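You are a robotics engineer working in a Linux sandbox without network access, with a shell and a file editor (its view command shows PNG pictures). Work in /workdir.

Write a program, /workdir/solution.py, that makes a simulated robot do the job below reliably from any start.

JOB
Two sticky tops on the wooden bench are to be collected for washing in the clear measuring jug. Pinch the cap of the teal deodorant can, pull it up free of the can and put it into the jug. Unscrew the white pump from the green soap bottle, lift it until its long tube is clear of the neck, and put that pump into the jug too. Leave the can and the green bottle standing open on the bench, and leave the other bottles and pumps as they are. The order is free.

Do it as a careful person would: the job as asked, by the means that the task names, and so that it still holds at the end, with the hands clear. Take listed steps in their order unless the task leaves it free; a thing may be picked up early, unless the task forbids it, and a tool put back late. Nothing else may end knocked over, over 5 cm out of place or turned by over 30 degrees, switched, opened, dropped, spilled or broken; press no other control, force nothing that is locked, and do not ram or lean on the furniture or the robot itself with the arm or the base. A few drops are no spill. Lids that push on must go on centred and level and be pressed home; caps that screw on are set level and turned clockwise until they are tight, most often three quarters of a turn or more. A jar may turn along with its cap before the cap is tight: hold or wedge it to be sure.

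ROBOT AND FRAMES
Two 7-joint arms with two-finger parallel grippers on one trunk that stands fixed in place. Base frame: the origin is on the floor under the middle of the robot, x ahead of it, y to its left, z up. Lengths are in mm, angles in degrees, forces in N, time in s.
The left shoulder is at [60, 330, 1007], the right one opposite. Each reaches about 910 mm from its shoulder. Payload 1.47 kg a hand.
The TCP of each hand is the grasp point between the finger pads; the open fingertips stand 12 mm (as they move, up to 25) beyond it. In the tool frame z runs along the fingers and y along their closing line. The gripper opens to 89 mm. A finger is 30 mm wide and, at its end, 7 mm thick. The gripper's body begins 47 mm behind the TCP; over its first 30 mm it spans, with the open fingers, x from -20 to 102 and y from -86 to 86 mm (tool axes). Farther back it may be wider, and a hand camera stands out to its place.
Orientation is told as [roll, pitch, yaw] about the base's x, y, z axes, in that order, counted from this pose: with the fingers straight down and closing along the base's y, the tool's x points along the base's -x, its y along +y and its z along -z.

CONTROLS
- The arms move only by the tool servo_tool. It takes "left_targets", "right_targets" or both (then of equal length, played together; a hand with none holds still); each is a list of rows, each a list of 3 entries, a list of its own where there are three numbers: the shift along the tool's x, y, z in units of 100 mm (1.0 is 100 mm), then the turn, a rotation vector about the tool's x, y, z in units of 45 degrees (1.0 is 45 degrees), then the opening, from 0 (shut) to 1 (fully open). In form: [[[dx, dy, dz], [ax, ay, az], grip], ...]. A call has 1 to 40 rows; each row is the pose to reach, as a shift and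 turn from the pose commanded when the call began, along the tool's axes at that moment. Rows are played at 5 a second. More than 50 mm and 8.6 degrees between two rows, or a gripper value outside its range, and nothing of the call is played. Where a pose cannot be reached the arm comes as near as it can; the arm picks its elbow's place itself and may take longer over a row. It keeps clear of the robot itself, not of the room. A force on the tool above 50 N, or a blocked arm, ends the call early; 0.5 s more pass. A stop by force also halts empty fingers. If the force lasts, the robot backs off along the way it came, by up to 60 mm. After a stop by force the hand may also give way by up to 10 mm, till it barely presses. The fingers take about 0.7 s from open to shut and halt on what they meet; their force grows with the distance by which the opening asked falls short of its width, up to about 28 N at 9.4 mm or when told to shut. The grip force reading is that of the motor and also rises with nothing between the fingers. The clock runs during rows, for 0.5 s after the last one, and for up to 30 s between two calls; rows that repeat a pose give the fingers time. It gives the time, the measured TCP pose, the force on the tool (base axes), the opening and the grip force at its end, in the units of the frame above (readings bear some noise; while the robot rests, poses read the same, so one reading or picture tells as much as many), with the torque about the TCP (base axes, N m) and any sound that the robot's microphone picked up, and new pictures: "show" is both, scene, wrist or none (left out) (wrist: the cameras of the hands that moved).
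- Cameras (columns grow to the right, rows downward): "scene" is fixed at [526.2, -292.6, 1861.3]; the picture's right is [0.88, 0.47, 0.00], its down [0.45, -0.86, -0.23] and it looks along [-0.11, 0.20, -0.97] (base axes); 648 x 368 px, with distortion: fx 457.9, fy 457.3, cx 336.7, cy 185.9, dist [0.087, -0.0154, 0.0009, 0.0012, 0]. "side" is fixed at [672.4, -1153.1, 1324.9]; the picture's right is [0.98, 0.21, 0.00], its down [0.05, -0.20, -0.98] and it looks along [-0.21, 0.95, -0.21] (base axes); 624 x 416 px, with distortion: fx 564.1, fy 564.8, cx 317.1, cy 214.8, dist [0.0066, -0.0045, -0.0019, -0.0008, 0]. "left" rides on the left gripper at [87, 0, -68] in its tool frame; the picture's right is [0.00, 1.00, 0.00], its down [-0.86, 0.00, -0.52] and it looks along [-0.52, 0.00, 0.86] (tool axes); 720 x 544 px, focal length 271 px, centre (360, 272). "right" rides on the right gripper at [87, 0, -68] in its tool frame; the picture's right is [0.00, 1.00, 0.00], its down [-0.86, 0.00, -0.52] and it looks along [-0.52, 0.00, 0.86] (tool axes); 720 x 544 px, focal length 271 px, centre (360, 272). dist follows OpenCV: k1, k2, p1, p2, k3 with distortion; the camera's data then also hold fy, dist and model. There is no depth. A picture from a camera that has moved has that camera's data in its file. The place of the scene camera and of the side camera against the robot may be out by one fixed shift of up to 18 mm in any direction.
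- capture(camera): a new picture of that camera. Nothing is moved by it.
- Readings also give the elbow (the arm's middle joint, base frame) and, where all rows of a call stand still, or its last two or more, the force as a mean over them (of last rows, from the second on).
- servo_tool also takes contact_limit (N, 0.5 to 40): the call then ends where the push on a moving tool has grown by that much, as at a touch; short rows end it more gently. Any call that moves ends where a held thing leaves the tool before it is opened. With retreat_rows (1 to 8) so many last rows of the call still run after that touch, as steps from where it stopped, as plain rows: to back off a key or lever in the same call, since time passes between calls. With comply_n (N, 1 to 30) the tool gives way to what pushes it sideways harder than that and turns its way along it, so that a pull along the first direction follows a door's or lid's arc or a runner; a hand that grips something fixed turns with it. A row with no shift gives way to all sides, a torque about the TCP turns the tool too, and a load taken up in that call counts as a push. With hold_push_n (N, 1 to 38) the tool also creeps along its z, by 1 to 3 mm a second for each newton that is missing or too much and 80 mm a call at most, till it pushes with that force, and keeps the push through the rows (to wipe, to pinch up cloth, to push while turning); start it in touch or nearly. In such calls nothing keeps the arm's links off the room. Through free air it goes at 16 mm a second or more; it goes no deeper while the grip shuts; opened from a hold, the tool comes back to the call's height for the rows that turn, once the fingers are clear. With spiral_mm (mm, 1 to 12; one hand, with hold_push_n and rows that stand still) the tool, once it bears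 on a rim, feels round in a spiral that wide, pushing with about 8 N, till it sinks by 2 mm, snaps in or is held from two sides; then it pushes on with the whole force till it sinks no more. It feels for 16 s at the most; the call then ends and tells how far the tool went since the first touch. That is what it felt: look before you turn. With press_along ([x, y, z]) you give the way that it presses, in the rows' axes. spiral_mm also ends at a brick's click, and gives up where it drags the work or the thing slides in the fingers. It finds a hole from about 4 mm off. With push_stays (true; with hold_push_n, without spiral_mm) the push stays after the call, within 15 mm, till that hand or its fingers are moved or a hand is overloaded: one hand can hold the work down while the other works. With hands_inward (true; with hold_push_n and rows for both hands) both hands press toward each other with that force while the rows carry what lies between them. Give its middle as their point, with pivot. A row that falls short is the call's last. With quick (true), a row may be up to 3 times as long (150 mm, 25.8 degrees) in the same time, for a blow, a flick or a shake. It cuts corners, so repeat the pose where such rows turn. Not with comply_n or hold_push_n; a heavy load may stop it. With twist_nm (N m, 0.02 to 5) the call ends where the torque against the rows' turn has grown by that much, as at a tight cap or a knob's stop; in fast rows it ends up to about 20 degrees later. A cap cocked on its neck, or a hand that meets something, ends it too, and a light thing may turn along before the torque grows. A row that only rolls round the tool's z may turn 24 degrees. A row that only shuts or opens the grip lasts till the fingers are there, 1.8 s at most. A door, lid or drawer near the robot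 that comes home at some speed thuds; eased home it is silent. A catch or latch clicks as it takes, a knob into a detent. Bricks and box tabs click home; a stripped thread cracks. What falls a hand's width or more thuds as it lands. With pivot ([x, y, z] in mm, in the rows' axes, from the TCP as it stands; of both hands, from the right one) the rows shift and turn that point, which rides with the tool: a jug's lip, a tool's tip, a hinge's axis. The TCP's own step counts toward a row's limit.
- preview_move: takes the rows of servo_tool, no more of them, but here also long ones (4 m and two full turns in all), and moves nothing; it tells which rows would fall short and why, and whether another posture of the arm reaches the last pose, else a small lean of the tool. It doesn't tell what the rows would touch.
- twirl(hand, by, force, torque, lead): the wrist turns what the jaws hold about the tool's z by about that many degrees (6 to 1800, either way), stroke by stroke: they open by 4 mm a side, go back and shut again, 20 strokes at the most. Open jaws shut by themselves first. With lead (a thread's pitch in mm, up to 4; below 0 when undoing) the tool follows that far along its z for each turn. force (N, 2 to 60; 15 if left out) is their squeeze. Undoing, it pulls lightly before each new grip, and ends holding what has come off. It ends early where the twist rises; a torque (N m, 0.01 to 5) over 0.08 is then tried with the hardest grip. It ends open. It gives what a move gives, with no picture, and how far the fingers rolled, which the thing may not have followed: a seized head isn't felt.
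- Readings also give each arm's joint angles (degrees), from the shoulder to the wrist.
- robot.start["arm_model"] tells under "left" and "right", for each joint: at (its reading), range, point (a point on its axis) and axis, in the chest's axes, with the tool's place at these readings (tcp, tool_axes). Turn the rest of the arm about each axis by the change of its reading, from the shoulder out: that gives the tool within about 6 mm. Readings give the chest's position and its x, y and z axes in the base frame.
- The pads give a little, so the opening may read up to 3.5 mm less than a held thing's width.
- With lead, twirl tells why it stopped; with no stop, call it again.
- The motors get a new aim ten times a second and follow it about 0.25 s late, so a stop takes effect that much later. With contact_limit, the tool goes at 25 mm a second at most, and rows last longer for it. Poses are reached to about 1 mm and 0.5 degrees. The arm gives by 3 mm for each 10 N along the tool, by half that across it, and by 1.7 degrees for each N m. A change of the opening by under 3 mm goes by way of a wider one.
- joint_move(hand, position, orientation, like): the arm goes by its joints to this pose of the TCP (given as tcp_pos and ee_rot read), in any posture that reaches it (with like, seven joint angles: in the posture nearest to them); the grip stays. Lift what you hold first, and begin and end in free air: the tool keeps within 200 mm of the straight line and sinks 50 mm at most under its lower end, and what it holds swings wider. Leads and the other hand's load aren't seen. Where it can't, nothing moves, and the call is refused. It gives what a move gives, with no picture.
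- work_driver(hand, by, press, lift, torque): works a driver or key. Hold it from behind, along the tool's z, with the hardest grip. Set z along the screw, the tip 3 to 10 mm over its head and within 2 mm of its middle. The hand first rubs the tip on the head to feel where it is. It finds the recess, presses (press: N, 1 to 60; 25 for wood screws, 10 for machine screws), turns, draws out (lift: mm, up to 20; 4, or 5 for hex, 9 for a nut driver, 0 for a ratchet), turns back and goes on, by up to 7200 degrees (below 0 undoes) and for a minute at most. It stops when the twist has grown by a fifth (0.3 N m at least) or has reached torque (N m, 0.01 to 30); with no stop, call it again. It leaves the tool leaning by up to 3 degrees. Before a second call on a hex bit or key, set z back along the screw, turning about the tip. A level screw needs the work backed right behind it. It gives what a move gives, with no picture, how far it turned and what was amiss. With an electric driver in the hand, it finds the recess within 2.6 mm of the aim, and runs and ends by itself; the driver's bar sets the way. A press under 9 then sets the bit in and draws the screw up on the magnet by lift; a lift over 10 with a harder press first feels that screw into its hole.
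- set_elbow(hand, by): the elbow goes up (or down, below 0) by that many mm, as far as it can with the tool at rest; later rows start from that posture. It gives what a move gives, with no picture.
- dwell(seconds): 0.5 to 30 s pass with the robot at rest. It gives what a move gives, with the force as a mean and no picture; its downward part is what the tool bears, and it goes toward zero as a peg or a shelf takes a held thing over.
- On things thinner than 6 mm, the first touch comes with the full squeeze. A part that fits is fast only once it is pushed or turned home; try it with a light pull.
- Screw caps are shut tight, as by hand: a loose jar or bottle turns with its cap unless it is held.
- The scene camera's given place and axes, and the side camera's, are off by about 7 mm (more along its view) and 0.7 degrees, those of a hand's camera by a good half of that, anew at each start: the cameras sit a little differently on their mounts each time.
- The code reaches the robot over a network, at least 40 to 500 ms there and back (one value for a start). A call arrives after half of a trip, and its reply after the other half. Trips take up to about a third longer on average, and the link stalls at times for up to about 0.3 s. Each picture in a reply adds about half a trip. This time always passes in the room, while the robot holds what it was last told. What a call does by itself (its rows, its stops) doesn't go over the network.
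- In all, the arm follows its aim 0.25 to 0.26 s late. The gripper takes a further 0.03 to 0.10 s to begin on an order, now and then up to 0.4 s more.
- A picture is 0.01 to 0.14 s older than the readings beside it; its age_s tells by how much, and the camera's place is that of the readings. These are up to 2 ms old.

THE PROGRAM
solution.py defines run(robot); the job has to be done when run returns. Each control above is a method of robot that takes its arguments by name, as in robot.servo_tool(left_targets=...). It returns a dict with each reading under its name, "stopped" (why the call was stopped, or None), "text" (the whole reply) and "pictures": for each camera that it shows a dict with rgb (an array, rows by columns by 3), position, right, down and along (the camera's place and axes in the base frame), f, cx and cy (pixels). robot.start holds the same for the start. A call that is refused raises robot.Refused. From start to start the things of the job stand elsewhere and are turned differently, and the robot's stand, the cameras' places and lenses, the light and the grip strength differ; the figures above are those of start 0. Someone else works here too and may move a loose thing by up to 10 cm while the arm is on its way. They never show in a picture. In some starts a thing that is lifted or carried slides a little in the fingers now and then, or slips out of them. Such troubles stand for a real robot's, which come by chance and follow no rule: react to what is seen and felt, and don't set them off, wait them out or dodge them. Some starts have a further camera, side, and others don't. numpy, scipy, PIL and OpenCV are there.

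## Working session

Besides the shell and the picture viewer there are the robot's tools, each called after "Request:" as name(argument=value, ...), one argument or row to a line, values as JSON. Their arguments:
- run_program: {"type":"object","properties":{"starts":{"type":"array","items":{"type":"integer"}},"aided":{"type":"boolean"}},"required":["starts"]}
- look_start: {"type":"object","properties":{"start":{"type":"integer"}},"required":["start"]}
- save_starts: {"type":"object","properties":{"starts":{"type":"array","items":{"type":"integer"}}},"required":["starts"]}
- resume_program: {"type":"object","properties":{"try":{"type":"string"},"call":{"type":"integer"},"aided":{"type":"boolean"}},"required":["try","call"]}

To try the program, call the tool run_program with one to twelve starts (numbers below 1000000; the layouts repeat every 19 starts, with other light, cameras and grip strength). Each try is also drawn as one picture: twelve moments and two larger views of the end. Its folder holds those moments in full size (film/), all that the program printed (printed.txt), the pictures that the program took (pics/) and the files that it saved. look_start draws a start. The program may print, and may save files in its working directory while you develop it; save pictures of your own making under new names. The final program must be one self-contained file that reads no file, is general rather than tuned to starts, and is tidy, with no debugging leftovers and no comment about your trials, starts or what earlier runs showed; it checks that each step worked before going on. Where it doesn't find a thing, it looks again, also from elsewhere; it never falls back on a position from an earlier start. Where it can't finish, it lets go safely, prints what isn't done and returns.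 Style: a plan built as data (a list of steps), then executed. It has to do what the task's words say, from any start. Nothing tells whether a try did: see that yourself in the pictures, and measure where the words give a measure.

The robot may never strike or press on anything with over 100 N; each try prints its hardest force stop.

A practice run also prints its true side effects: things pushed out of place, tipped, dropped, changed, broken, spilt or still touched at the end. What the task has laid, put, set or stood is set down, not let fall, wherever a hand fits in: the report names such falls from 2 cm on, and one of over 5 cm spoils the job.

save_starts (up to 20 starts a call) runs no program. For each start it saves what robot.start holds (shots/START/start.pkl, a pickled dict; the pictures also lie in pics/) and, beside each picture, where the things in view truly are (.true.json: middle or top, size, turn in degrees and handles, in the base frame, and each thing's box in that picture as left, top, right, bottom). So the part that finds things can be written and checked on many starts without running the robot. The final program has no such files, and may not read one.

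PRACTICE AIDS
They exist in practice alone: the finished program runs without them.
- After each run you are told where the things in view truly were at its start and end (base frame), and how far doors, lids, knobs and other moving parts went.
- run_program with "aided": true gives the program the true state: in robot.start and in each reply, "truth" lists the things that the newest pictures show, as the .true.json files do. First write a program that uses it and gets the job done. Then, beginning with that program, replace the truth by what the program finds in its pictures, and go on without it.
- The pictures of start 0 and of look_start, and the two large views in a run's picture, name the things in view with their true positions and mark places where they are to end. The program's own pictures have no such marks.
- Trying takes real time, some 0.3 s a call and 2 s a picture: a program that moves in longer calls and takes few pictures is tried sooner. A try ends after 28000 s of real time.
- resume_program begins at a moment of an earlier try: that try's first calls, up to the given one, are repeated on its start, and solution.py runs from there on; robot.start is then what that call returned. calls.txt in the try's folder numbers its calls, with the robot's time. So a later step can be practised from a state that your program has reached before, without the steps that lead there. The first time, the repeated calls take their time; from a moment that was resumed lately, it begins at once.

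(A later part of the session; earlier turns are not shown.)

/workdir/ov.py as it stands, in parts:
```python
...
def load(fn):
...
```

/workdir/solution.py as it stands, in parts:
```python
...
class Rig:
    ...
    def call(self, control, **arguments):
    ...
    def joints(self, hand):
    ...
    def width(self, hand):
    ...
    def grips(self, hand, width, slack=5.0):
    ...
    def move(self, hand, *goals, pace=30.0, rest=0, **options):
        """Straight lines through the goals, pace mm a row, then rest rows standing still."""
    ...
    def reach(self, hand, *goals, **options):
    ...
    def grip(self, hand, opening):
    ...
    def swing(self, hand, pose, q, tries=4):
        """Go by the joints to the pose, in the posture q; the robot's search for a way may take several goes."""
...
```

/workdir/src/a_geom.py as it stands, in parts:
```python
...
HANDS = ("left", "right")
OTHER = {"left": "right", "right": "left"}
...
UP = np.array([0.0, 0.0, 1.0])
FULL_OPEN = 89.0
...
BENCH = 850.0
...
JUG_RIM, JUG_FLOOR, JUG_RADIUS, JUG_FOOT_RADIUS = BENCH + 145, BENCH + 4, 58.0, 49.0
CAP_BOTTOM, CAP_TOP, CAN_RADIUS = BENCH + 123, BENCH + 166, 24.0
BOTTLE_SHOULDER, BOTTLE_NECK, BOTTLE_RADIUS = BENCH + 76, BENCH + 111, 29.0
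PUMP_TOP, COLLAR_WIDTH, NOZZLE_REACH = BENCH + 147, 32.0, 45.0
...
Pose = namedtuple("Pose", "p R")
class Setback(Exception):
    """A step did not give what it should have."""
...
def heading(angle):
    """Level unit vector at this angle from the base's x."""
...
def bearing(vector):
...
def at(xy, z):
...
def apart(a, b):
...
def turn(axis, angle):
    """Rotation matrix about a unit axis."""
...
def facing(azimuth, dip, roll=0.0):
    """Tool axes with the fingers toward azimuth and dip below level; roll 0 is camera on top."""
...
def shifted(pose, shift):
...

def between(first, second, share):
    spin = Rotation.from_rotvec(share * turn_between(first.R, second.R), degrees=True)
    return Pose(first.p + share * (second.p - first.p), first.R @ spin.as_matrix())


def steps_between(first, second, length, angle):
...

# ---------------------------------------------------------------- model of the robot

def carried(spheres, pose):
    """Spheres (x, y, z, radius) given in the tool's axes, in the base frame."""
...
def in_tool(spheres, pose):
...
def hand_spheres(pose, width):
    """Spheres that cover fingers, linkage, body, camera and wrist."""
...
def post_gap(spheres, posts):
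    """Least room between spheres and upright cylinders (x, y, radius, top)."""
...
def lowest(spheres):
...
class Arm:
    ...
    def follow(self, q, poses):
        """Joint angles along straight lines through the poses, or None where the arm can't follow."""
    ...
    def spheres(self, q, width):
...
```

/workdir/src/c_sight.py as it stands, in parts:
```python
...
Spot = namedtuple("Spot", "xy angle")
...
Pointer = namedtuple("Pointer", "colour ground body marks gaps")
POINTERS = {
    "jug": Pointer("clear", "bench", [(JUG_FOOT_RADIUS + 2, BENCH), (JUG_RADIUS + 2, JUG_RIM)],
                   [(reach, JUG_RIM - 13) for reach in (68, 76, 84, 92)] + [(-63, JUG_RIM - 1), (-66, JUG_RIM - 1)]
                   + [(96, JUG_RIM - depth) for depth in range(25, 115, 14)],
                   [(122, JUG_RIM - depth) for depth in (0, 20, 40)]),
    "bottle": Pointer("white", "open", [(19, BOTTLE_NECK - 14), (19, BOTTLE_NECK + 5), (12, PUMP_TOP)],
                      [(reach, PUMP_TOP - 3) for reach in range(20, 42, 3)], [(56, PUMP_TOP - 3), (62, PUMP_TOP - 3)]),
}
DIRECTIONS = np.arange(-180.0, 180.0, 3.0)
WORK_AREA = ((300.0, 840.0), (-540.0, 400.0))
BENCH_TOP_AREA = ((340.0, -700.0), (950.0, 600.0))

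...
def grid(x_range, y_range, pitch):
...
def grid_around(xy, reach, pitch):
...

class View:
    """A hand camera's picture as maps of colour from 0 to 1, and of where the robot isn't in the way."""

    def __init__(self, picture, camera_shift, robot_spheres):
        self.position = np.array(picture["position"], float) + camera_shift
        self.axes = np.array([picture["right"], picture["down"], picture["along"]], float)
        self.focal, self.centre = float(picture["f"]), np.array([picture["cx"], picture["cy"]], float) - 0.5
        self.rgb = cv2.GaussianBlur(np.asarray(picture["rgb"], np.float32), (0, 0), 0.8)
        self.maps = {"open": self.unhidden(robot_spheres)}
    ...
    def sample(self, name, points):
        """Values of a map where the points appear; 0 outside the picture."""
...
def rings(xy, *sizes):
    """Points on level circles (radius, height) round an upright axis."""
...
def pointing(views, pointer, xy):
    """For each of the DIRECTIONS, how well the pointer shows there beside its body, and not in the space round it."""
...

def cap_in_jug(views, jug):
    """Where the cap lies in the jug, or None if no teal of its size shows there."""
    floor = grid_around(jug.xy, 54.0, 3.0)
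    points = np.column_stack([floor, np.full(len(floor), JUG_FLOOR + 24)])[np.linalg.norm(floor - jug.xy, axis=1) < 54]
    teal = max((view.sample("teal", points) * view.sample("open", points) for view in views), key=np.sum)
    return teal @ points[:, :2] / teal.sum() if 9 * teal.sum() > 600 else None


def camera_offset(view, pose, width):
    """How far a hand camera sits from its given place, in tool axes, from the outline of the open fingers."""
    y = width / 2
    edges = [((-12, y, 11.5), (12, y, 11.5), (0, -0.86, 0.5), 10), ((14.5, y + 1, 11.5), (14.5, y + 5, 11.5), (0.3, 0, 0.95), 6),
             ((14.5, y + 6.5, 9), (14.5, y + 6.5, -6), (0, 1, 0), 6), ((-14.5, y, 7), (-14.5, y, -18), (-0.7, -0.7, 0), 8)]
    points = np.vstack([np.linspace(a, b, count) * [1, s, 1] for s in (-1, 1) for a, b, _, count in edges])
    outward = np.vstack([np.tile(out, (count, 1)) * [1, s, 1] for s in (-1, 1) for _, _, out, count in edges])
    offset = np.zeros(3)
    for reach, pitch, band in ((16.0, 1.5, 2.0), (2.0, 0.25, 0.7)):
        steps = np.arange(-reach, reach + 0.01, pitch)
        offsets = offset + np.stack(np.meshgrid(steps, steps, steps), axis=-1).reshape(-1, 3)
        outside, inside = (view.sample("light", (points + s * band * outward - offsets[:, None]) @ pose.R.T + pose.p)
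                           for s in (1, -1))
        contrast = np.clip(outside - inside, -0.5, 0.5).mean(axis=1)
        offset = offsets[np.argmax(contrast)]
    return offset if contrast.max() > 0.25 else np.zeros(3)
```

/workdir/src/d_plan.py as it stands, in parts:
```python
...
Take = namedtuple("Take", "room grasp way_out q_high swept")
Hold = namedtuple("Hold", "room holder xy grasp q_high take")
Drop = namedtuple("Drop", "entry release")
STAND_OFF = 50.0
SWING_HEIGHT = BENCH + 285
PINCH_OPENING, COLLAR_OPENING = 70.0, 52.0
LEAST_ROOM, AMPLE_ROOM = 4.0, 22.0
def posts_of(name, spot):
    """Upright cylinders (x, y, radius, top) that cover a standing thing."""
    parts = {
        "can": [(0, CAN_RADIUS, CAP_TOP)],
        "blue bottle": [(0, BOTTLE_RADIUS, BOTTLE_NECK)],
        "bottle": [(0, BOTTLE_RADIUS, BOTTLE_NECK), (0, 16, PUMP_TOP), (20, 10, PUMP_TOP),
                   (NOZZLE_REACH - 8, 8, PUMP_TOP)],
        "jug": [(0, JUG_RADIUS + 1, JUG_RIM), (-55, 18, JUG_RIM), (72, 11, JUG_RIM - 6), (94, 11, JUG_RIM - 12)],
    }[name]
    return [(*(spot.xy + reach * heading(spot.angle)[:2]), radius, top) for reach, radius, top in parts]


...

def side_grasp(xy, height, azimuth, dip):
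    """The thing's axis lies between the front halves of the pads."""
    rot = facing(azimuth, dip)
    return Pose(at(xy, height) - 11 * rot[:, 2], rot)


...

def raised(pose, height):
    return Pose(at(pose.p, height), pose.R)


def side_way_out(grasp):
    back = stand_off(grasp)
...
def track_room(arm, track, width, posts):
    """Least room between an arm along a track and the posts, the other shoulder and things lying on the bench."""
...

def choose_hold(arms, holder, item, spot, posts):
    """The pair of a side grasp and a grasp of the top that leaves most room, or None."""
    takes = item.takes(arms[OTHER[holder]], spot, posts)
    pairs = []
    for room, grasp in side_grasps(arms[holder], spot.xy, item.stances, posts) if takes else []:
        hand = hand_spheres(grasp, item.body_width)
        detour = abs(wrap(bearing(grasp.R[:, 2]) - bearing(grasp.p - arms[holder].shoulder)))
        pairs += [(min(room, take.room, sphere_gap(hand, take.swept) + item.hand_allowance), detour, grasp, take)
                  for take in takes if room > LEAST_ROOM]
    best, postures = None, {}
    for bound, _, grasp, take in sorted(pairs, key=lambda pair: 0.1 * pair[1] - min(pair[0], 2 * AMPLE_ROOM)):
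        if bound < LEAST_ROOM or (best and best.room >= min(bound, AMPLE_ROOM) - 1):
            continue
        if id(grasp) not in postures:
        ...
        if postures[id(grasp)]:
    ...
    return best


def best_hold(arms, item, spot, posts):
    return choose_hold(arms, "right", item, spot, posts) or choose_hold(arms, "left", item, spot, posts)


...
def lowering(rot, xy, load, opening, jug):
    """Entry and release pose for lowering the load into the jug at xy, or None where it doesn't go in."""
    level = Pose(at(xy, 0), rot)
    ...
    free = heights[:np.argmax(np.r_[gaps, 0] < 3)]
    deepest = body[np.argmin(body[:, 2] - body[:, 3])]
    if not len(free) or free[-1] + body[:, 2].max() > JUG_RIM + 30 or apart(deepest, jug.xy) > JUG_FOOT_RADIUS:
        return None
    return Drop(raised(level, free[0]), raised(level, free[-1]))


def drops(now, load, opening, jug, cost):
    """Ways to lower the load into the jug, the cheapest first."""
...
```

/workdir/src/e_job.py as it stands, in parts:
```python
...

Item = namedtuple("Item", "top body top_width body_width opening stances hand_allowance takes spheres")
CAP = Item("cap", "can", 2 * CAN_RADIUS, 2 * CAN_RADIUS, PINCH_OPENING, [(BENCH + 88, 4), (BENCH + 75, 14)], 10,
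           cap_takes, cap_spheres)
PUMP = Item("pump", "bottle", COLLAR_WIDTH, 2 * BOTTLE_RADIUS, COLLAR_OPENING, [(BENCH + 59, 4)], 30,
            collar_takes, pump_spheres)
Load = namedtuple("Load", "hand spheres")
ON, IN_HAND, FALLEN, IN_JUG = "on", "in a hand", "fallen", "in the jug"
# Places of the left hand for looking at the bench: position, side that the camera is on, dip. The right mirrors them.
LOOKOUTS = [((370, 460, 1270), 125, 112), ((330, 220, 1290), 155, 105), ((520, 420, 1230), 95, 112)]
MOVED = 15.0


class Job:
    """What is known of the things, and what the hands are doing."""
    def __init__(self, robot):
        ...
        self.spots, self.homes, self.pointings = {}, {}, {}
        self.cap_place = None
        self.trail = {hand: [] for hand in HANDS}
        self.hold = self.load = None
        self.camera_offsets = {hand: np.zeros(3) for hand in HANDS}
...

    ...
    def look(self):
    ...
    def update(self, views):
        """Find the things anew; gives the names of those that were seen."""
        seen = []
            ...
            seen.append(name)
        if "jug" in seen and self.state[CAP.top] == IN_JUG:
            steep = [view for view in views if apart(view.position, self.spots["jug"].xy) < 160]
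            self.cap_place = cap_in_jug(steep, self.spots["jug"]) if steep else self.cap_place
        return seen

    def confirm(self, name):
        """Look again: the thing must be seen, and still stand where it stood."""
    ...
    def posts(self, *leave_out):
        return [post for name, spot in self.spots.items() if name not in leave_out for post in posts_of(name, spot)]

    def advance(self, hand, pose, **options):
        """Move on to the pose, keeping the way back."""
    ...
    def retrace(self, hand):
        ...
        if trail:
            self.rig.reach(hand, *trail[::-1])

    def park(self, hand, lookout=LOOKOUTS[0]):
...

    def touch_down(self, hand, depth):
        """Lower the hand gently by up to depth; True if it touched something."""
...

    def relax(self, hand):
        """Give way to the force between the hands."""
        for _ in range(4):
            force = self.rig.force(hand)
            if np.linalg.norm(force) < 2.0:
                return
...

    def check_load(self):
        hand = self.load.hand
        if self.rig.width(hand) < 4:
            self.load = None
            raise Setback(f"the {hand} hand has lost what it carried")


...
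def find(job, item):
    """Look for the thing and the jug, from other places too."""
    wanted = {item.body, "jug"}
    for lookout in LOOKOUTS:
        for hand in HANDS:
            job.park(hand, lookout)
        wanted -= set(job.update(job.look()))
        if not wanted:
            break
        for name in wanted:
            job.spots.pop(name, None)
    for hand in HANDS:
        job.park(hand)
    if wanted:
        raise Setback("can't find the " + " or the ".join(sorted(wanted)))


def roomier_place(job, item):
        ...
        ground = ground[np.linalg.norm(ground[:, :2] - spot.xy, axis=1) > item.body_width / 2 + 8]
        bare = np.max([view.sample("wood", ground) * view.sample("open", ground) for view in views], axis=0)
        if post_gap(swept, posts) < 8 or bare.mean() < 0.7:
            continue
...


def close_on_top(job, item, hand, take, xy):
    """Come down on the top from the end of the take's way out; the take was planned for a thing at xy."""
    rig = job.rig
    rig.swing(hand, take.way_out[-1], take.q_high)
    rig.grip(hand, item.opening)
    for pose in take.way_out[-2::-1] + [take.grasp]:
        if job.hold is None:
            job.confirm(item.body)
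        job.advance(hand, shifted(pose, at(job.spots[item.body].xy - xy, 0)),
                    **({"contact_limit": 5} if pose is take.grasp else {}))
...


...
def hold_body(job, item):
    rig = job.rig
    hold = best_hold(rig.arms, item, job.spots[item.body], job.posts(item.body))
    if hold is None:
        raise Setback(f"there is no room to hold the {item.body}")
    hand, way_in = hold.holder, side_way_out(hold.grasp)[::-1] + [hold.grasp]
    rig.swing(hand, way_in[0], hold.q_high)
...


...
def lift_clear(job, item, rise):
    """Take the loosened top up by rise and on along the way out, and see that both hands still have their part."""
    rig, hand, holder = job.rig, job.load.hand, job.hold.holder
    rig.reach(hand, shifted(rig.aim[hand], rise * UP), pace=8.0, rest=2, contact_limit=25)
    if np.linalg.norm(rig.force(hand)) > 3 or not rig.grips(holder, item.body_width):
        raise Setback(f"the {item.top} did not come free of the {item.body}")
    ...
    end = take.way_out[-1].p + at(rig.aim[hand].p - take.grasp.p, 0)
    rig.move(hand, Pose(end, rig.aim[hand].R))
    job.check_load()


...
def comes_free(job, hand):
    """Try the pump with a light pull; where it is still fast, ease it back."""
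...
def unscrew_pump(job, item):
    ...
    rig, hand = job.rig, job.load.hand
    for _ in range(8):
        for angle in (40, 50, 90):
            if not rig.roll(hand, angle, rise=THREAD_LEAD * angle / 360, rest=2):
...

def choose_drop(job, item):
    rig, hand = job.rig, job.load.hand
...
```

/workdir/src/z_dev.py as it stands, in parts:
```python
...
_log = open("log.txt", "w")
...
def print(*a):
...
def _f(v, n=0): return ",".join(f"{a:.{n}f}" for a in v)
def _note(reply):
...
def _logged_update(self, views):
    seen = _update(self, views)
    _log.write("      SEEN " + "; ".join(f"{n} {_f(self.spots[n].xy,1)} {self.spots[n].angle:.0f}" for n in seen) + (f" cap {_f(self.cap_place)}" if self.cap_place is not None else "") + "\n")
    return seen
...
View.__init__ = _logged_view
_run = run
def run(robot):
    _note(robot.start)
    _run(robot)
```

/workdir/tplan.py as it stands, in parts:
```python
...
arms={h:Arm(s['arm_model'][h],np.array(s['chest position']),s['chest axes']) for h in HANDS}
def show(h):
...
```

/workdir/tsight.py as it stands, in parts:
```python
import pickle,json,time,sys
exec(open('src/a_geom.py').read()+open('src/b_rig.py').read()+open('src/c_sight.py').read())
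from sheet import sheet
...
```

View /workdir/v/a.png

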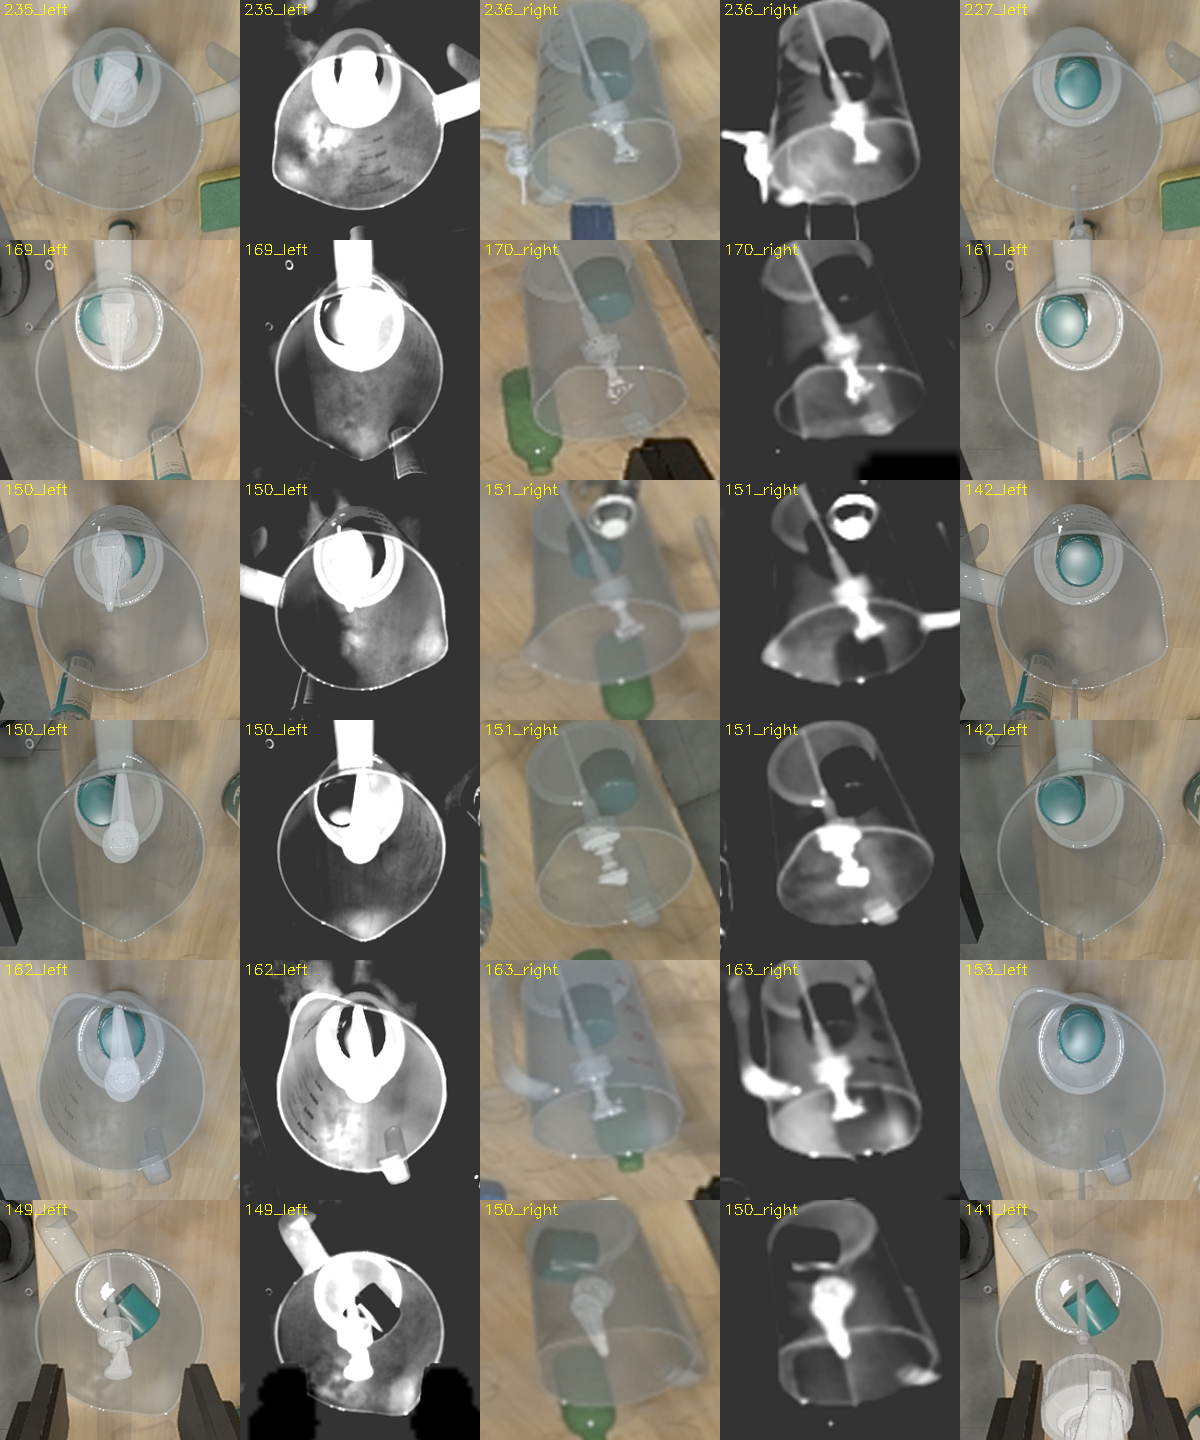

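```bash
cd /workdir && cp -r src src_v1 && python3 - <<'E'
def sub(p, *pairs):
    s=open(p).read()
    for a,b in pairs:
        assert s.count(a)==1,(p,a[:60],s.count(a))
        s=s.replace(a,b)
    open(p,'w').write(s)

sub('src/a_geom.py',
('''# ---------------------------------------------------------------- model of the robot
''','''def untried(pose, tried):
    return all(steps_between(pose, old, 25, 14) > 1 for old in tried)


# ---------------------------------------------------------------- model of the robot
'''),
('''def between(first, second, share):''','''def raised(pose, height):
    return Pose(at(pose.p, height), pose.R)


def between(first, second, share):'''))

s=open('src/c_sight.py').read()
a=s.index('def cap_in_jug'); b=s.index('def camera_offset')
s=s[:a]+'''def patch(views, colour, radius, points):
    """How much a round patch of the colour stands out at each of the points, as a mean over the views."""
    total = np.zeros(len(points))
    for view in views:
        circle = radius * np.array([heading(a) for a in range(0, 360, 30)]) @ view.axes
        core, edge, outside = (view.sample(colour, points[:, None] + k * circle).mean(axis=1) for k in (0.3, 0.7, 1.6))
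        total += ((core + edge) / 2 - outside) * view.sample("open", points[:, None])[:, 0]
    return total / max(len(views), 1)


def best_patch(views, colour, radius, points, earlier=()):
    """Strength and place of the clearest patch among the points that the earlier views did not show."""
    score = patch(views, colour, radius, points) - np.maximum(patch(earlier, colour, radius, points), 0)
    best = np.argmax(score)
    peak = (score > score[best] - 0.05) & (np.linalg.norm(points - points[best], axis=1) < radius)
    return score[best], points[peak, :2].mean(axis=0)


def bare(views, points):
    """Whether the bench shows bare wood at the points."""
    wood = np.max([view.sample("wood", points) * view.sample("open", points) for view in views], axis=0)
    return wood.mean() > 0.7


'''+s[b:]
open('src/c_sight.py','w').write(s)
sub('src/c_sight.py',
('''[(56, PUMP_TOP - 3), (62, PUMP_TOP - 3)]),
''','''[(56, PUMP_TOP - 3), (62, PUMP_TOP - 3)]),
    "pump": Pointer("white", "open", [(12, BENCH + 12), (12, BENCH + 20)],
                    [(reach, BENCH + 14) for reach in [-34, -28, *range(22, 98, 6)]],
                    [(-60, BENCH + 14), (-70, BENCH + 14)]),
'''),
('''class View:''','''def levels(xys, heights):
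    return np.vstack([np.column_stack([xys, np.full(len(xys), height)]) for height in heights])


def within_jug(jug, heights):
    xys = grid_around(jug.xy, 44.0, 4.0)
    return levels(xys[np.linalg.norm(xys - jug.xy, axis=1) < 44], heights)


class View:'''))

sub('src/d_plan.py',
('''def raised(pose, height):
    return Pose(at(pose.p, height), pose.R)


''',''),
('''def side_grasp(xy,''','''def lying_spheres(item, spot):
    """A top on its side, its lower end toward the spot's angle, with room for a nozzle on either side."""
    upright = np.vstack([item.spheres(Spot(np.zeros(2), angle)) for angle in (90, -90)]) - [0, 0, item.seat, 0]
    return carried(upright, Pose(at(spot.xy, BENCH + item.top_width / 2), turn(UP, spot.angle) @ turn((0, 1, 0), -90)))


def side_grasp(xy,'''),
('''def choose_hold(arms, holder, item, spot, posts):''','''def lying_takes(arm, item, spot, posts):
    """Ways to pinch a top that lies on the bench, the handiest first."""
    found = []
    for swerve, dip in item.lying_grips:
        rot = facing(spot.angle + swerve, dip)
        grasp = Pose(at(spot.xy, BENCH + item.top_width / 2) - 12 * rot[:, 2], rot)
        grasp = shifted(grasp, UP * max(0, BENCH + 4 - lowest(hand_spheres(grasp, item.top_width))))
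        back = shifted(grasp, 30 * UP - 40 * rot[:, 2])
        way_out = [back, raised(back, SWING_HEIGHT)]
        if post_gap(hand_spheres(grasp, item.opening + 10), posts) < LEAST_ROOM:
            continue
        for q in sorted(arm.postures(grasp), key=lambda q: abs(q[6]))[:1]:
            track = arm.follow(q, way_out)
            if track is not None and min(q[5] for q in track) > 10:
                found.append(Take(track_room(arm, track, item.opening + 10, posts), grasp, way_out, track[-1], None))
    return [take for take in found if take.room > LEAST_ROOM]


def choose_hold(arms, holder, item, spot, posts, tried):'''),
('''for take in takes if room > LEAST_ROOM]''','''for take in takes if room > LEAST_ROOM and untried(grasp, tried)]'''),
('''def best_hold(arms, item, spot, posts):
    return choose_hold(arms, "right", item, spot, posts) or choose_hold(arms, "left", item, spot, posts)
''','''def best_hold(arms, item, spot, posts, tried=()):
    return (choose_hold(arms, "right", item, spot, posts, tried) or choose_hold(arms, "left", item, spot, posts, tried)
            or (best_hold(arms, item, spot, posts) if tried else None))
'''),
('''    deepest = body[np.argmin(body[:, 2] - body[:, 3])]
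    if not len(free) or free[-1] + body[:, 2].max() > JUG_RIM + 30 or apart(deepest, jug.xy) > JUG_FOOT_RADIUS:
        return None
    return Drop(raised(level, free[0]), raised(level, free[-1]))
''','''    deepest = body[np.argmin(body[:, 2] - body[:, 3])]
    if not len(free) or free[-1] + body[:, 2].mean() > JUG_RIM - 10 or apart(deepest, jug.xy) > JUG_FOOT_RADIUS:
        return None
    entry = Pose(at(xy + jug.xy - deepest[:2], free[0]), rot)
    inside = [shifted(entry, -35 * UP), raised(level, free[0] - 35)]
    return Drop(entry, inside, raised(level, free[-1]))
'''),
('''"""Entry and release pose for lowering the load into the jug at xy, or None where it doesn't go in."""''',
 '''"""The way in over the jug's middle and down at xy, or None where the load doesn't go in."""'''),
('"entry release"','"entry inside release"'))

sub('src/e_job.py',
('''Item = namedtuple("Item", "top body top_width body_width opening stances hand_allowance takes spheres")
CAP = Item("cap", "can", 2 * CAN_RADIUS, 2 * CAN_RADIUS, PINCH_OPENING, [(BENCH + 88, 4), (BENCH + 75, 14)], 10,
           cap_takes, cap_spheres)
PUMP = Item("pump", "bottle", COLLAR_WIDTH, 2 * BOTTLE_RADIUS, COLLAR_OPENING, [(BENCH + 59, 4)], 30,
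            collar_takes, pump_spheres)
''','''# seat and jug_heights: how high the top's thickest part is on its body and in the jug. stances: height and dip of the
# holding hand. lying_grips: swerve and dip of a hand that picks the top up from the bench.
Item = namedtuple("Item", "top body colour top_width body_width opening seat jug_heights "
                          "stances hand_allowance takes spheres lying_grips")
CAP = Item(top="cap", body="can", colour="teal", top_width=2 * CAN_RADIUS, body_width=2 * CAN_RADIUS,
           opening=PINCH_OPENING, seat=(CAP_BOTTOM + CAP_TOP) / 2, jug_heights=[JUG_FLOOR + 23],
           stances=[(BENCH + 88, 4), (BENCH + 75, 14)], hand_allowance=10, takes=cap_takes, spheres=cap_spheres,
           lying_grips=[(swerve, dip) for dip in (90, 70, 55) for swerve in range(0, 360, 30)])
PUMP = Item(top="pump", body="bottle", colour="white", top_width=COLLAR_WIDTH, body_width=2 * BOTTLE_RADIUS,
            opening=COLLAR_OPENING, seat=BOTTLE_NECK - 4, jug_heights=np.arange(JUG_FLOOR + 40, JUG_RIM, 6.0),
            stances=[(BENCH + 59, 4)], hand_allowance=30, takes=collar_takes, spheres=pump_spheres,
            lying_grips=[(0, 55), (0, 70), (0, 90), (180, 90), (180, 70), (180, 55)])
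'''),
('''ON, IN_HAND, FALLEN, IN_JUG = "on", "in a hand", "fallen", "in the jug"
''','''ON, IN_HAND, LOOSE = "still on", "in a hand", "not seen"
ON_BENCH, IN_JUG = "on the bench", "in the jug"
'''),
('''MOVED = 15.0
''','''MOVED = 20.0
LEAST_PATCH = 0.3
'''),
('''        self.cap_place = None
''','''        self.earlier, self.tried = [], []
        self.loosened = False
'''),
('''self.hold = self.load = None''','''self.hold = self.load = self.lying = None'''),
('''        if "jug" in seen and self.state[CAP.top] == IN_JUG:
            steep = [view for view in views if apart(view.position, self.spots["jug"].xy) < 160]
            self.cap_place = cap_in_jug(steep, self.spots["jug"]) if steep else self.cap_place
''',''),
('''    def touch_down(self''','''    def survey(self, found):
        """Look from one pair of lookouts after the other, till found(views) says that it is enough."""
        enough = False
        for lookout in LOOKOUTS:
            for hand in HANDS:
                self.park(hand, lookout)
            enough = found(self.look())
            if enough:
                break
        for hand in HANDS:
            self.park(hand)
        return enough

    def touch_down(self'''),
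('''        for _ in range(4):
            force = self.rig.force(hand)
            if np.linalg.norm(force) < 2.0:''','''        for _ in range(3):
            force = self.rig.force(hand)
            if np.linalg.norm(force) < 3.0:'''),
('''    def check_load(self):
        hand = self.load.hand
        if self.rig.width(hand) < 4:
            self.load = None
            raise Setback(f"the {hand} hand has lost what it carried")
''','''    def has_load(self):
        if self.rig.reading["stopped"]:
            self.rig.grip(self.load.hand, 0)
        return self.rig.width(self.load.hand) > 4

    def carry(self, *poses, **options):
        """Take the load through the poses, and see that it is still in the fingers."""
        hand = self.load.hand
        arrived = self.rig.move(hand, *poses, **options)
        if not self.has_load():
            raise Setback(f"the {hand} hand has lost what it carried")
        if not arrived:
            raise Setback(f"the {hand} hand was stopped with its load")
'''),
('''    wanted = {item.body, "jug"}
    for lookout in LOOKOUTS:
        for hand in HANDS:
            job.park(hand, lookout)
        wanted -= set(job.update(job.look()))
        if not wanted:
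            break
        for name in wanted:
            job.spots.pop(name, None)
    for hand in HANDS:
        job.park(hand)
    if wanted:
        raise Setback("can't find the " + " or the ".join(sorted(wanted)))
''','''    wanted, looks = {item.body, "jug"}, []

    def found(views):
        looks.append(views)
        wanted.difference_update(job.update(views))
        for name in wanted:
            job.spots.pop(name, None)
        return not wanted

    if not job.survey(found):
        raise Setback("can't find the " + " or the ".join(sorted(wanted)))
    job.earlier = looks[0]
'''),
('''        bare = np.max([view.sample("wood", ground) * view.sample("open", ground) for view in views], axis=0)
        if post_gap(swept, posts) < 8 or bare.mean() < 0.7:''','''        if post_gap(swept, posts) < 8 or not bare(views, ground):'''),
('''    hold = best_hold(rig.arms, item, job.spots[item.body], job.posts(item.body))
    if hold is None:
        raise Setback(f"there is no room to hold the {item.body}")
''','''    hold = best_hold(rig.arms, item, job.spots[item.body], job.posts(item.body), job.tried)
    if hold is None:
        raise Setback(f"there is no room to hold the {item.body}")
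    job.tried.append(hold.grasp)
'''),
('''    rig.reach(hand, shifted(rig.aim[hand], rise * UP), pace=8.0, rest=2, contact_limit=25)
    if np.linalg.norm(rig.force(hand)) > 3 or not rig.grips(holder, item.body_width):''','''    job.carry(shifted(rig.aim[hand], rise * UP), pace=8.0, rest=2, contact_limit=25)
    if rig.force(hand)[2] < -4 or not rig.grips(holder, item.body_width):'''),
('''    rig.move(hand, Pose(end, rig.aim[hand].R))
    job.check_load()
''','''    job.carry(Pose(end, rig.aim[hand].R))
'''),
('''    rig = job.rig
    rig.shift(hand, 4 * UP, pace=2.0, rest=3)
    if rig.force(hand)[2] > -1.5:
        return True
    rig.shift(hand, -4 * UP)
    return False
''','''    rig, start = job.rig, job.rig.aim[hand]
    for rise, pull in ((4, 3.5), (9, 5.0)):
        job.carry(shifted(start, rise * UP), pace=2.0, rest=3)
        if rig.force(hand)[2] < -pull:
            rig.move(hand, start)
            return False
    job.loosened = True
    return True
'''),
('''    for _ in range(8):
        for angle in (40''','''    if job.loosened and comes_free(job, hand):
        return lift_clear(job, item, 30.0)
    for _ in range(8):
        for angle in (40'''))

s=open('src/e_job.py').read()
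a=s.index('def choose_drop')
s=s[:a]+'''def choose_drop(job, item, views):
    """The way into the jug that brings the top lowest; a tube goes down by the wall, away from the cap."""
    rig, hand = job.rig, job.load.hand
    arm, jug, posts = rig.arms[hand], job.spots["jug"], job.posts("jug", item.body)
    strength, cap = best_patch(views, CAP.colour, CAN_RADIUS, within_jug(jug, CAP.jug_heights))

    def cost(spheres):
        if item is CAP:
            return lowest(spheres)
        crowding = max(0, 55 - apart(spheres[0], cap)) if strength > LEAST_PATCH / 2 else 0
        return spheres[0, 2] + abs(apart(spheres[0], jug.xy) - 36) + 2 * crowding

    choices = drops(rig.aim[hand], job.load.spheres, rig.width(hand) + 12, jug, cost)
    for drop in [drop for drop in choices if untried(drop.release, job.tried)][:300]:
        over = raised(drop.entry, max(drop.entry.p[2], rig.aim[hand].p[2] - 20))
        for way in ([over, drop.entry], [drop.entry]):
            track = arm.follow(rig.joints(hand), way + drop.inside + [drop.release])
            if track and min(q[5] for q in track) > 10 and track_room(arm, track, rig.width(hand), posts) > LEAST_ROOM:
                return way, drop
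    raise Setback(f"the {hand} hand finds no way into the jug")


def put_in_jug(job, item):
    rig, hand = job.rig, job.load.hand
    if not job.has_load():
        raise Setback(f"the {item.top} is no longer in the fingers")
    views = job.look()
    job.update(views)
    planned = job.spots["jug"].xy
    way, drop = choose_drop(job, item, views)
    job.tried.append(drop.release)
    job.carry(*way, pace=20.0)
    job.confirm("jug")
    entry, *inside, release = (shifted(pose, at(job.spots["jug"].xy - planned, 0))
                               for pose in (drop.entry, *drop.inside, drop.release))
    job.trail[hand] = [raised(release, entry.p[2])]
    job.carry(entry, *inside, shifted(release, 28 * UP), pace=5.0, contact_limit=4)
    if job.touch_down(hand, 28):
        rig.shift(hand, 2 * UP)
    jug = locate("jug", [job.view(OTHER[hand])], job.spots["jug"])
    if jug is not None and apart(jug, job.spots["jug"].xy) > 2 * MOVED:
        raise Setback("the jug is no longer under the hand")
    let_go(job, item)


def let_go(job, item):
    rig, hand = job.rig, job.load.hand
    rig.grip(hand, max(rig.width(hand), item.top_width - 1) + 10)
    job.load, job.state[item.top] = None, LOOSE
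    back = shifted(rig.aim[hand], -45 * rig.aim[hand].R[:, 2])
    job.trail[hand] = [raised(back, SWING_HEIGHT), back]
    job.retrace(hand)
    job.park(hand)


def look_for_top(job, item):
    """See where a top is that no hand holds: in the jug, back on its body, or on the bench."""
    def found(views):
        job.update(views)
        body, jug, bench = job.spots[item.body], job.spots["jug"], grid(*WORK_AREA, 6.0)
        bench = bench[np.linalg.norm(bench - jug.xy, axis=1) > JUG_FOOT_RADIUS + 10]
        places = {IN_JUG: within_jug(jug, item.jug_heights),
                  ON: levels(grid_around(body.xy, 9.0, 3.0), item.seat + np.arange(0, 41, 8)),
                  ON_BENCH: levels(bench, [BENCH + item.top_width / 2])}
        patches = {state: best_patch(views, item.colour, item.top_width / 2, points, [] if state == ON else job.earlier)
                   for state, points in places.items()}
        state = max(patches, key=lambda state: patches[state][0])
        strength, job.lying = patches[state]
        job.state[item.top] = state if strength > LEAST_PATCH else LOOSE
        return strength > LEAST_PATCH

    if not job.survey(found):
        raise Setback(f"can't find the {item.top}")


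def look_at_lying(job, item, hand):
    """Place and direction of a top on the bench, from close by."""
    views = [job.view(hand)]
    points = levels(grid_around(job.lying, 24.0, 1.5), [BENCH + item.top_width / 2])
    strength, job.lying = best_patch(views, item.colour, item.top_width / 2, points)
    if strength < LEAST_PATCH:
        raise Setback(f"the {item.top} is not seen where it lay")
    pointer = POINTERS.get(item.top)
    return Spot(job.lying, DIRECTIONS[np.argmax(pointing(views, pointer, job.lying))] if pointer else 0.0)


def hover(job, xy):
    """Bring the nearer hand's camera over a place; gives the hand."""
    hand = "left" if xy[1] > 0 else "right"
    arm = job.rig.arms[hand]
    pose = Pose(at(xy, SWING_HEIGHT), facing(bearing(at(xy, 0) - arm.shoulder), 90))
    postures = arm.postures(pose)
    if not postures:
        raise Setback("the place is out of reach")
    job.rig.swing(hand, pose, postures[0])
    return hand


def pick_up(job, item):
    rig = job.rig
    job.state[item.top] = LOOSE
    looker = hover(job, job.lying)
    spot = look_at_lying(job, item, looker)
    jug = job.spots["jug"].xy
    hands = sorted(HANDS, key=lambda hand: sum(apart(rig.arms[hand].shoulder, xy) for xy in (spot.xy, jug)))
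    takes = [(hand, take) for hand in hands for take in lying_takes(rig.arms[hand], item, spot, job.posts())]
    if not takes:
        raise Setback(f"there is no room to pick up the {item.top}")
    hand, take = max(takes, key=lambda entry: (untried(entry[1].grasp, job.tried), min(entry[1].room, 3 * LEAST_ROOM)))
    job.tried.append(take.grasp)
    job.park(OTHER[hand])
    rig.swing(hand, take.way_out[-1], take.q_high)
    rig.grip(hand, item.opening + 10)
    job.advance(hand, take.way_out[0], pace=15.0)
    shift = at(look_at_lying(job, item, hand).xy - spot.xy, 0)
    job.advance(hand, shifted(take.way_out[0], shift))
    job.advance(hand, shifted(take.grasp, shift), contact_limit=5)
    rig.grip(hand, 0)
    if not rig.grips(hand, item.top_width, slack=9.0):
        raise Setback(f"the fingers closed to {rig.width(hand):.0f} mm, which is not the {item.top}")
    job.load = Load(hand, in_tool(lying_spheres(item, Spot(job.lying, spot.angle)), rig.pose(hand)))
    job.state[item.top] = IN_HAND
    job.retrace(hand)


def set_down(job, item):
    """Put a top that can't be got into the jug on the nearest bare place of the bench."""
    rig, hand = job.rig, job.load.hand
    arm, now, views = rig.arms[hand], rig.aim[hand], job.look()
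    drop = (lowest(carried(job.load.spheres, now)) - BENCH) * UP
    for xy in sorted(grid(*WORK_AREA, 40.0), key=lambda xy: apart(xy, now.p)):
        over = Pose(at(xy, now.p[2]), now.R)
        low = shifted(over, 20 * UP - drop)
        if not bare(views, rings(xy, (25, BENCH), (60, BENCH), (90, BENCH))):
            continue
        track = arm.follow(rig.joints(hand), [over, low])
        if track and track_room(arm, track, rig.width(hand), job.posts()) > LEAST_ROOM:
            rig.move(hand, over, low, pace=15.0)
            break
    job.touch_down(hand, rig.aim[hand].p[2] - BENCH)
    let_go(job, item)
    job.state[item.top] = ON_BENCH


def attempt(action, *arguments):
    """Run an action; False after a setback."""
    try:
        action(*arguments)
    except Setback as setback:
        print(f"Setback: {setback}.")
        return False
    return True


def withdraw(job, item, hand):
    """Bring a hand up into free air the way it came; an empty one opens first and goes to its lookout."""
    rig, loaded = job.rig, job.load is not None and job.load.hand == hand
    if not loaded and rig.opening[hand] == 0:
        rig.grip(hand, min(FULL_OPEN, max(rig.width(hand) + 20, item.opening)))
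    attempt(job.retrace, hand)
    if rig.aim[hand].p[2] < SWING_HEIGHT - 70:
        rig.move(hand, raised(rig.aim[hand], SWING_HEIGHT), contact_limit=10)
    if not loaded:
        job.park(hand)


def recover(job, item):
    """After a setback: let go of a top that isn't free, stand its body on the bench, and clear the hands."""
    if job.load and not (job.state[item.top] == IN_HAND and job.has_load()):
        job.load, job.state[item.top] = None, LOOSE
    holder = job.hold and job.hold.holder
    for hand in sorted(HANDS, key=lambda hand: (hand == holder, -job.rig.aim[hand].p[2])):
        if hand == holder:
            attempt(release_body, job, item)
        attempt(withdraw, job, item, hand)
    if item.body in job.pointings:
        job.pointings[item.body][:] = 0


# ---------------------------------------------------------------- the plan

# A step is done when its top is in the step's state.
Step = namedtuple("Step", "text item state action")
PLAN = [
    Step("look where the cap has gone", CAP, LOOSE, look_for_top),
    Step("find the can and the jug", CAP, ON, find),
    Step("make room to hold the can", CAP, ON, make_room),
    Step("hold the can", CAP, ON, hold_body),
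    Step("pinch the cap", CAP, ON, grip_top),
    Step("pull the cap up off the can", CAP, ON, pull_cap),
    Step("leave the can standing", CAP, IN_HAND, release_body),
    Step("pick up the fallen cap", CAP, ON_BENCH, pick_up),
    Step("put the cap into the jug", CAP, IN_HAND, put_in_jug),
    Step("see that the cap is in the jug", CAP, LOOSE, look_for_top),
    Step("look where the pump has gone", PUMP, LOOSE, look_for_top),
    Step("find the green bottle and the jug", PUMP, ON, find),
    Step("make room to hold the bottle", PUMP, ON, make_room),
    Step("hold the bottle", PUMP, ON, hold_body),
    Step("grip the collar of the pump", PUMP, ON, grip_top),
    Step("unscrew the pump and lift its tube clear", PUMP, ON, unscrew_pump),
    Step("leave the bottle standing", PUMP, IN_HAND, release_body),
    Step("pick up the fallen pump", PUMP, ON_BENCH, pick_up),
    Step("put the pump into the jug", PUMP, IN_HAND, put_in_jug),
    Step("see that the pump is in the jug", PUMP, LOOSE, look_for_top),
]
ROUNDS = 6


def go_through(job, steps):
    for step in steps:
        if step.state == job.state[step.item.top]:
            print(step.text)
            step.action(job, step.item)


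def collect(job, item):
    """Go through the item's steps till its top is seen in the jug; after a setback, begin again from safe places."""
    steps = [step for step in PLAN if step.item is item]
    for _ in range(ROUNDS):
        if not attempt(go_through, job, steps):
            attempt(recover, job, item)
        if job.state[item.top] == IN_JUG:
            return
    if job.load:
        attempt(set_down, job, item)


def run(robot):
    job = Job(robot)
    for item in (CAP, PUMP):
        collect(job, item)
    for top, state in job.state.items():
        print(f"Done: the {top} is {state}." if state == IN_JUG else f"Not done: the {top} is {state}, not in the jug.")
'''
open('src/e_job.py','w').write(s)

sub('src/z_dev.py',
(''' + (f" cap {_f(self.cap_place)}" if self.cap_place is not None else "")''',''),
('''_run = run
def run(robot):
    _note(robot.start)
''','''_best_patch = best_patch
def best_patch(views, colour, radius, points, earlier=()):
    s, xy = _best_patch(views, colour, radius, points, earlier)
    _log.write(f"      PATCH {colour} n{len(points)} {s:.2f} at {_f(xy)}\\n"); return s, xy
_locate = locate
def locate(name, views, last=None):
    xy = _locate(name, views, last)
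    if len(views) == 1: _log.write(f"      LAST {name} {xy if xy is None else _f(xy - last.xy)}\\n")
    return xy
FAULTS = {}
exec(open("/workdir/faults.py").read()) if False else None
#FAULTS
_run = run
def run(robot):
    _note(robot.start)
'''))
s=open('src/z_dev.py').read().replace('FAULTS = {}\nexec(open("/workdir/faults.py").read()) if False else None\n#FAULTS\n','')
open('src/z_dev.py','w').write(s)
E
cat > mk.sh <<'E'
#!/bin/bash
# usage: mk.sh [dev [faultfile]]
cd /workdir
if [ "$1" = dev ]; then cat src/[a-e]_*.py src/z_dev.py $2 > solution.py; else cat src/[a-e]_*.py > solution.py; fi
python3 -m py_compile solution.py && wc -l solution.py
E
cat > faults.py <<'E'

# ---- deliberate faults for practice: the fingers are opened at a chosen moment, by the kind of test
import os as _os
def _drop(job):
    hand = job.load.hand; rig = job.rig
    _log.write("## FAULT: fingers opened\n")
    rig.grip(hand, rig.width(hand) + 25); rig.call("dwell", seconds=1.5); rig.grip(hand, 0)
_done = set()
_carry = Job.carry
def _faulty_carry(self, *poses, **options):
    top = "cap" if len(self.load.spheres) <= 2 else "pump"
    rig, hand = self.rig, self.load.hand
    kind = int(abs(self.homes["jug"][0]) // 20) % 3 if KIND is None else KIND
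    if top not in _done and self.state[top] == IN_HAND:
        if kind == 0 and self.hold:
            _done.add(top); rig.move(hand, between(rig.aim[hand], poses[0], 0.5)); _drop(self)
        elif kind in (1, 2) and not self.hold:
            _done.add(top)
            for share in (0.3, 0.15, 0.0) if kind == 1 else (0.0,):
                pose = between(rig.aim[hand], poses[0], share)
                if apart(pose.p, self.spots["jug"].xy) > 90: break
            rig.move(hand, pose); _drop(self)
    return _carry(self, *poses, **options)
Job.carry = _faulty_carry
KIND = 1
E
./mk.sh dev faults.py; python3 -m pyflakes solution.py 2>&1 | head; python3 tplan.py | tail -19 | grep -c None
```

```text
1470 solution.py
python3.13: No module named pyflakes
2
```

```bash
cd /workdir && cat > ed.py <<'E'
def sub(p, *pairs):
    p='/workdir/'+p; s=open(p).read()
    for a,b in pairs:
        assert s.count(a)==1,(p,a[:60],s.count(a))
        s=s.replace(a,b)
    open(p,'w').write(s)
E
python3 - <<'E'
from ed import sub
sub('src/e_job.py',
('''            self.rig.reach(hand, *trail[::-1])''','''            self.rig.reach(hand, *[Pose(pose.p, self.rig.aim[hand].R) for pose in trail[::-1]])'''),
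('''        return [post for name, spot in self.spots.items() if name not in leave_out for post in posts_of(name, spot)]
''','''        return [post for name, spot in self.spots.items() if name not in leave_out
                for post in posts_of("open bottle" if name == PUMP.body and self.state[PUMP.top] != ON else name, spot)]
'''),
('''        attempt(withdraw, job, item, hand)
''','''        attempt(withdraw, job, item, hand)
    job.hold = None
'''),
('''def run(robot):
    job = Job(robot)
    for item in (CAP, PUMP):
        collect(job, item)
    for top, state in job.state.items():
        print(f"Done: the {top} is {state}." if state == IN_JUG else f"Not done: the {top} is {state}, not in the jug.")
''','''def report(job):
    views = job.look()
    for item in ITEMS:
        state, spot = job.state[item.top], job.spots.get(item.body)
        print(f"{'Done' if state == IN_JUG else 'Not done'}: the {item.top} is {state}.")
        if spot and bare(views, levels([spot.xy], BENCH + np.arange(50, 90, 5))):
            print(f"Not done: the {item.body} is not seen standing in its place.")


def run(robot):
    job = Job(robot)
    for item in ITEMS:
        collect(job, item)
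    report(job)
'''),
('''Load = namedtuple''','''ITEMS = (CAP, PUMP)
Load = namedtuple'''))
sub('src/d_plan.py',
('''        "blue bottle": [(0, BOTTLE_RADIUS, BOTTLE_NECK)],
''','''        "blue bottle": [(0, BOTTLE_RADIUS, BOTTLE_NECK)],
        "open bottle": [(0, BOTTLE_RADIUS, BOTTLE_NECK)],
'''))
E
./mk.sh dev faults.py
```

```text
1482 solution.py
```

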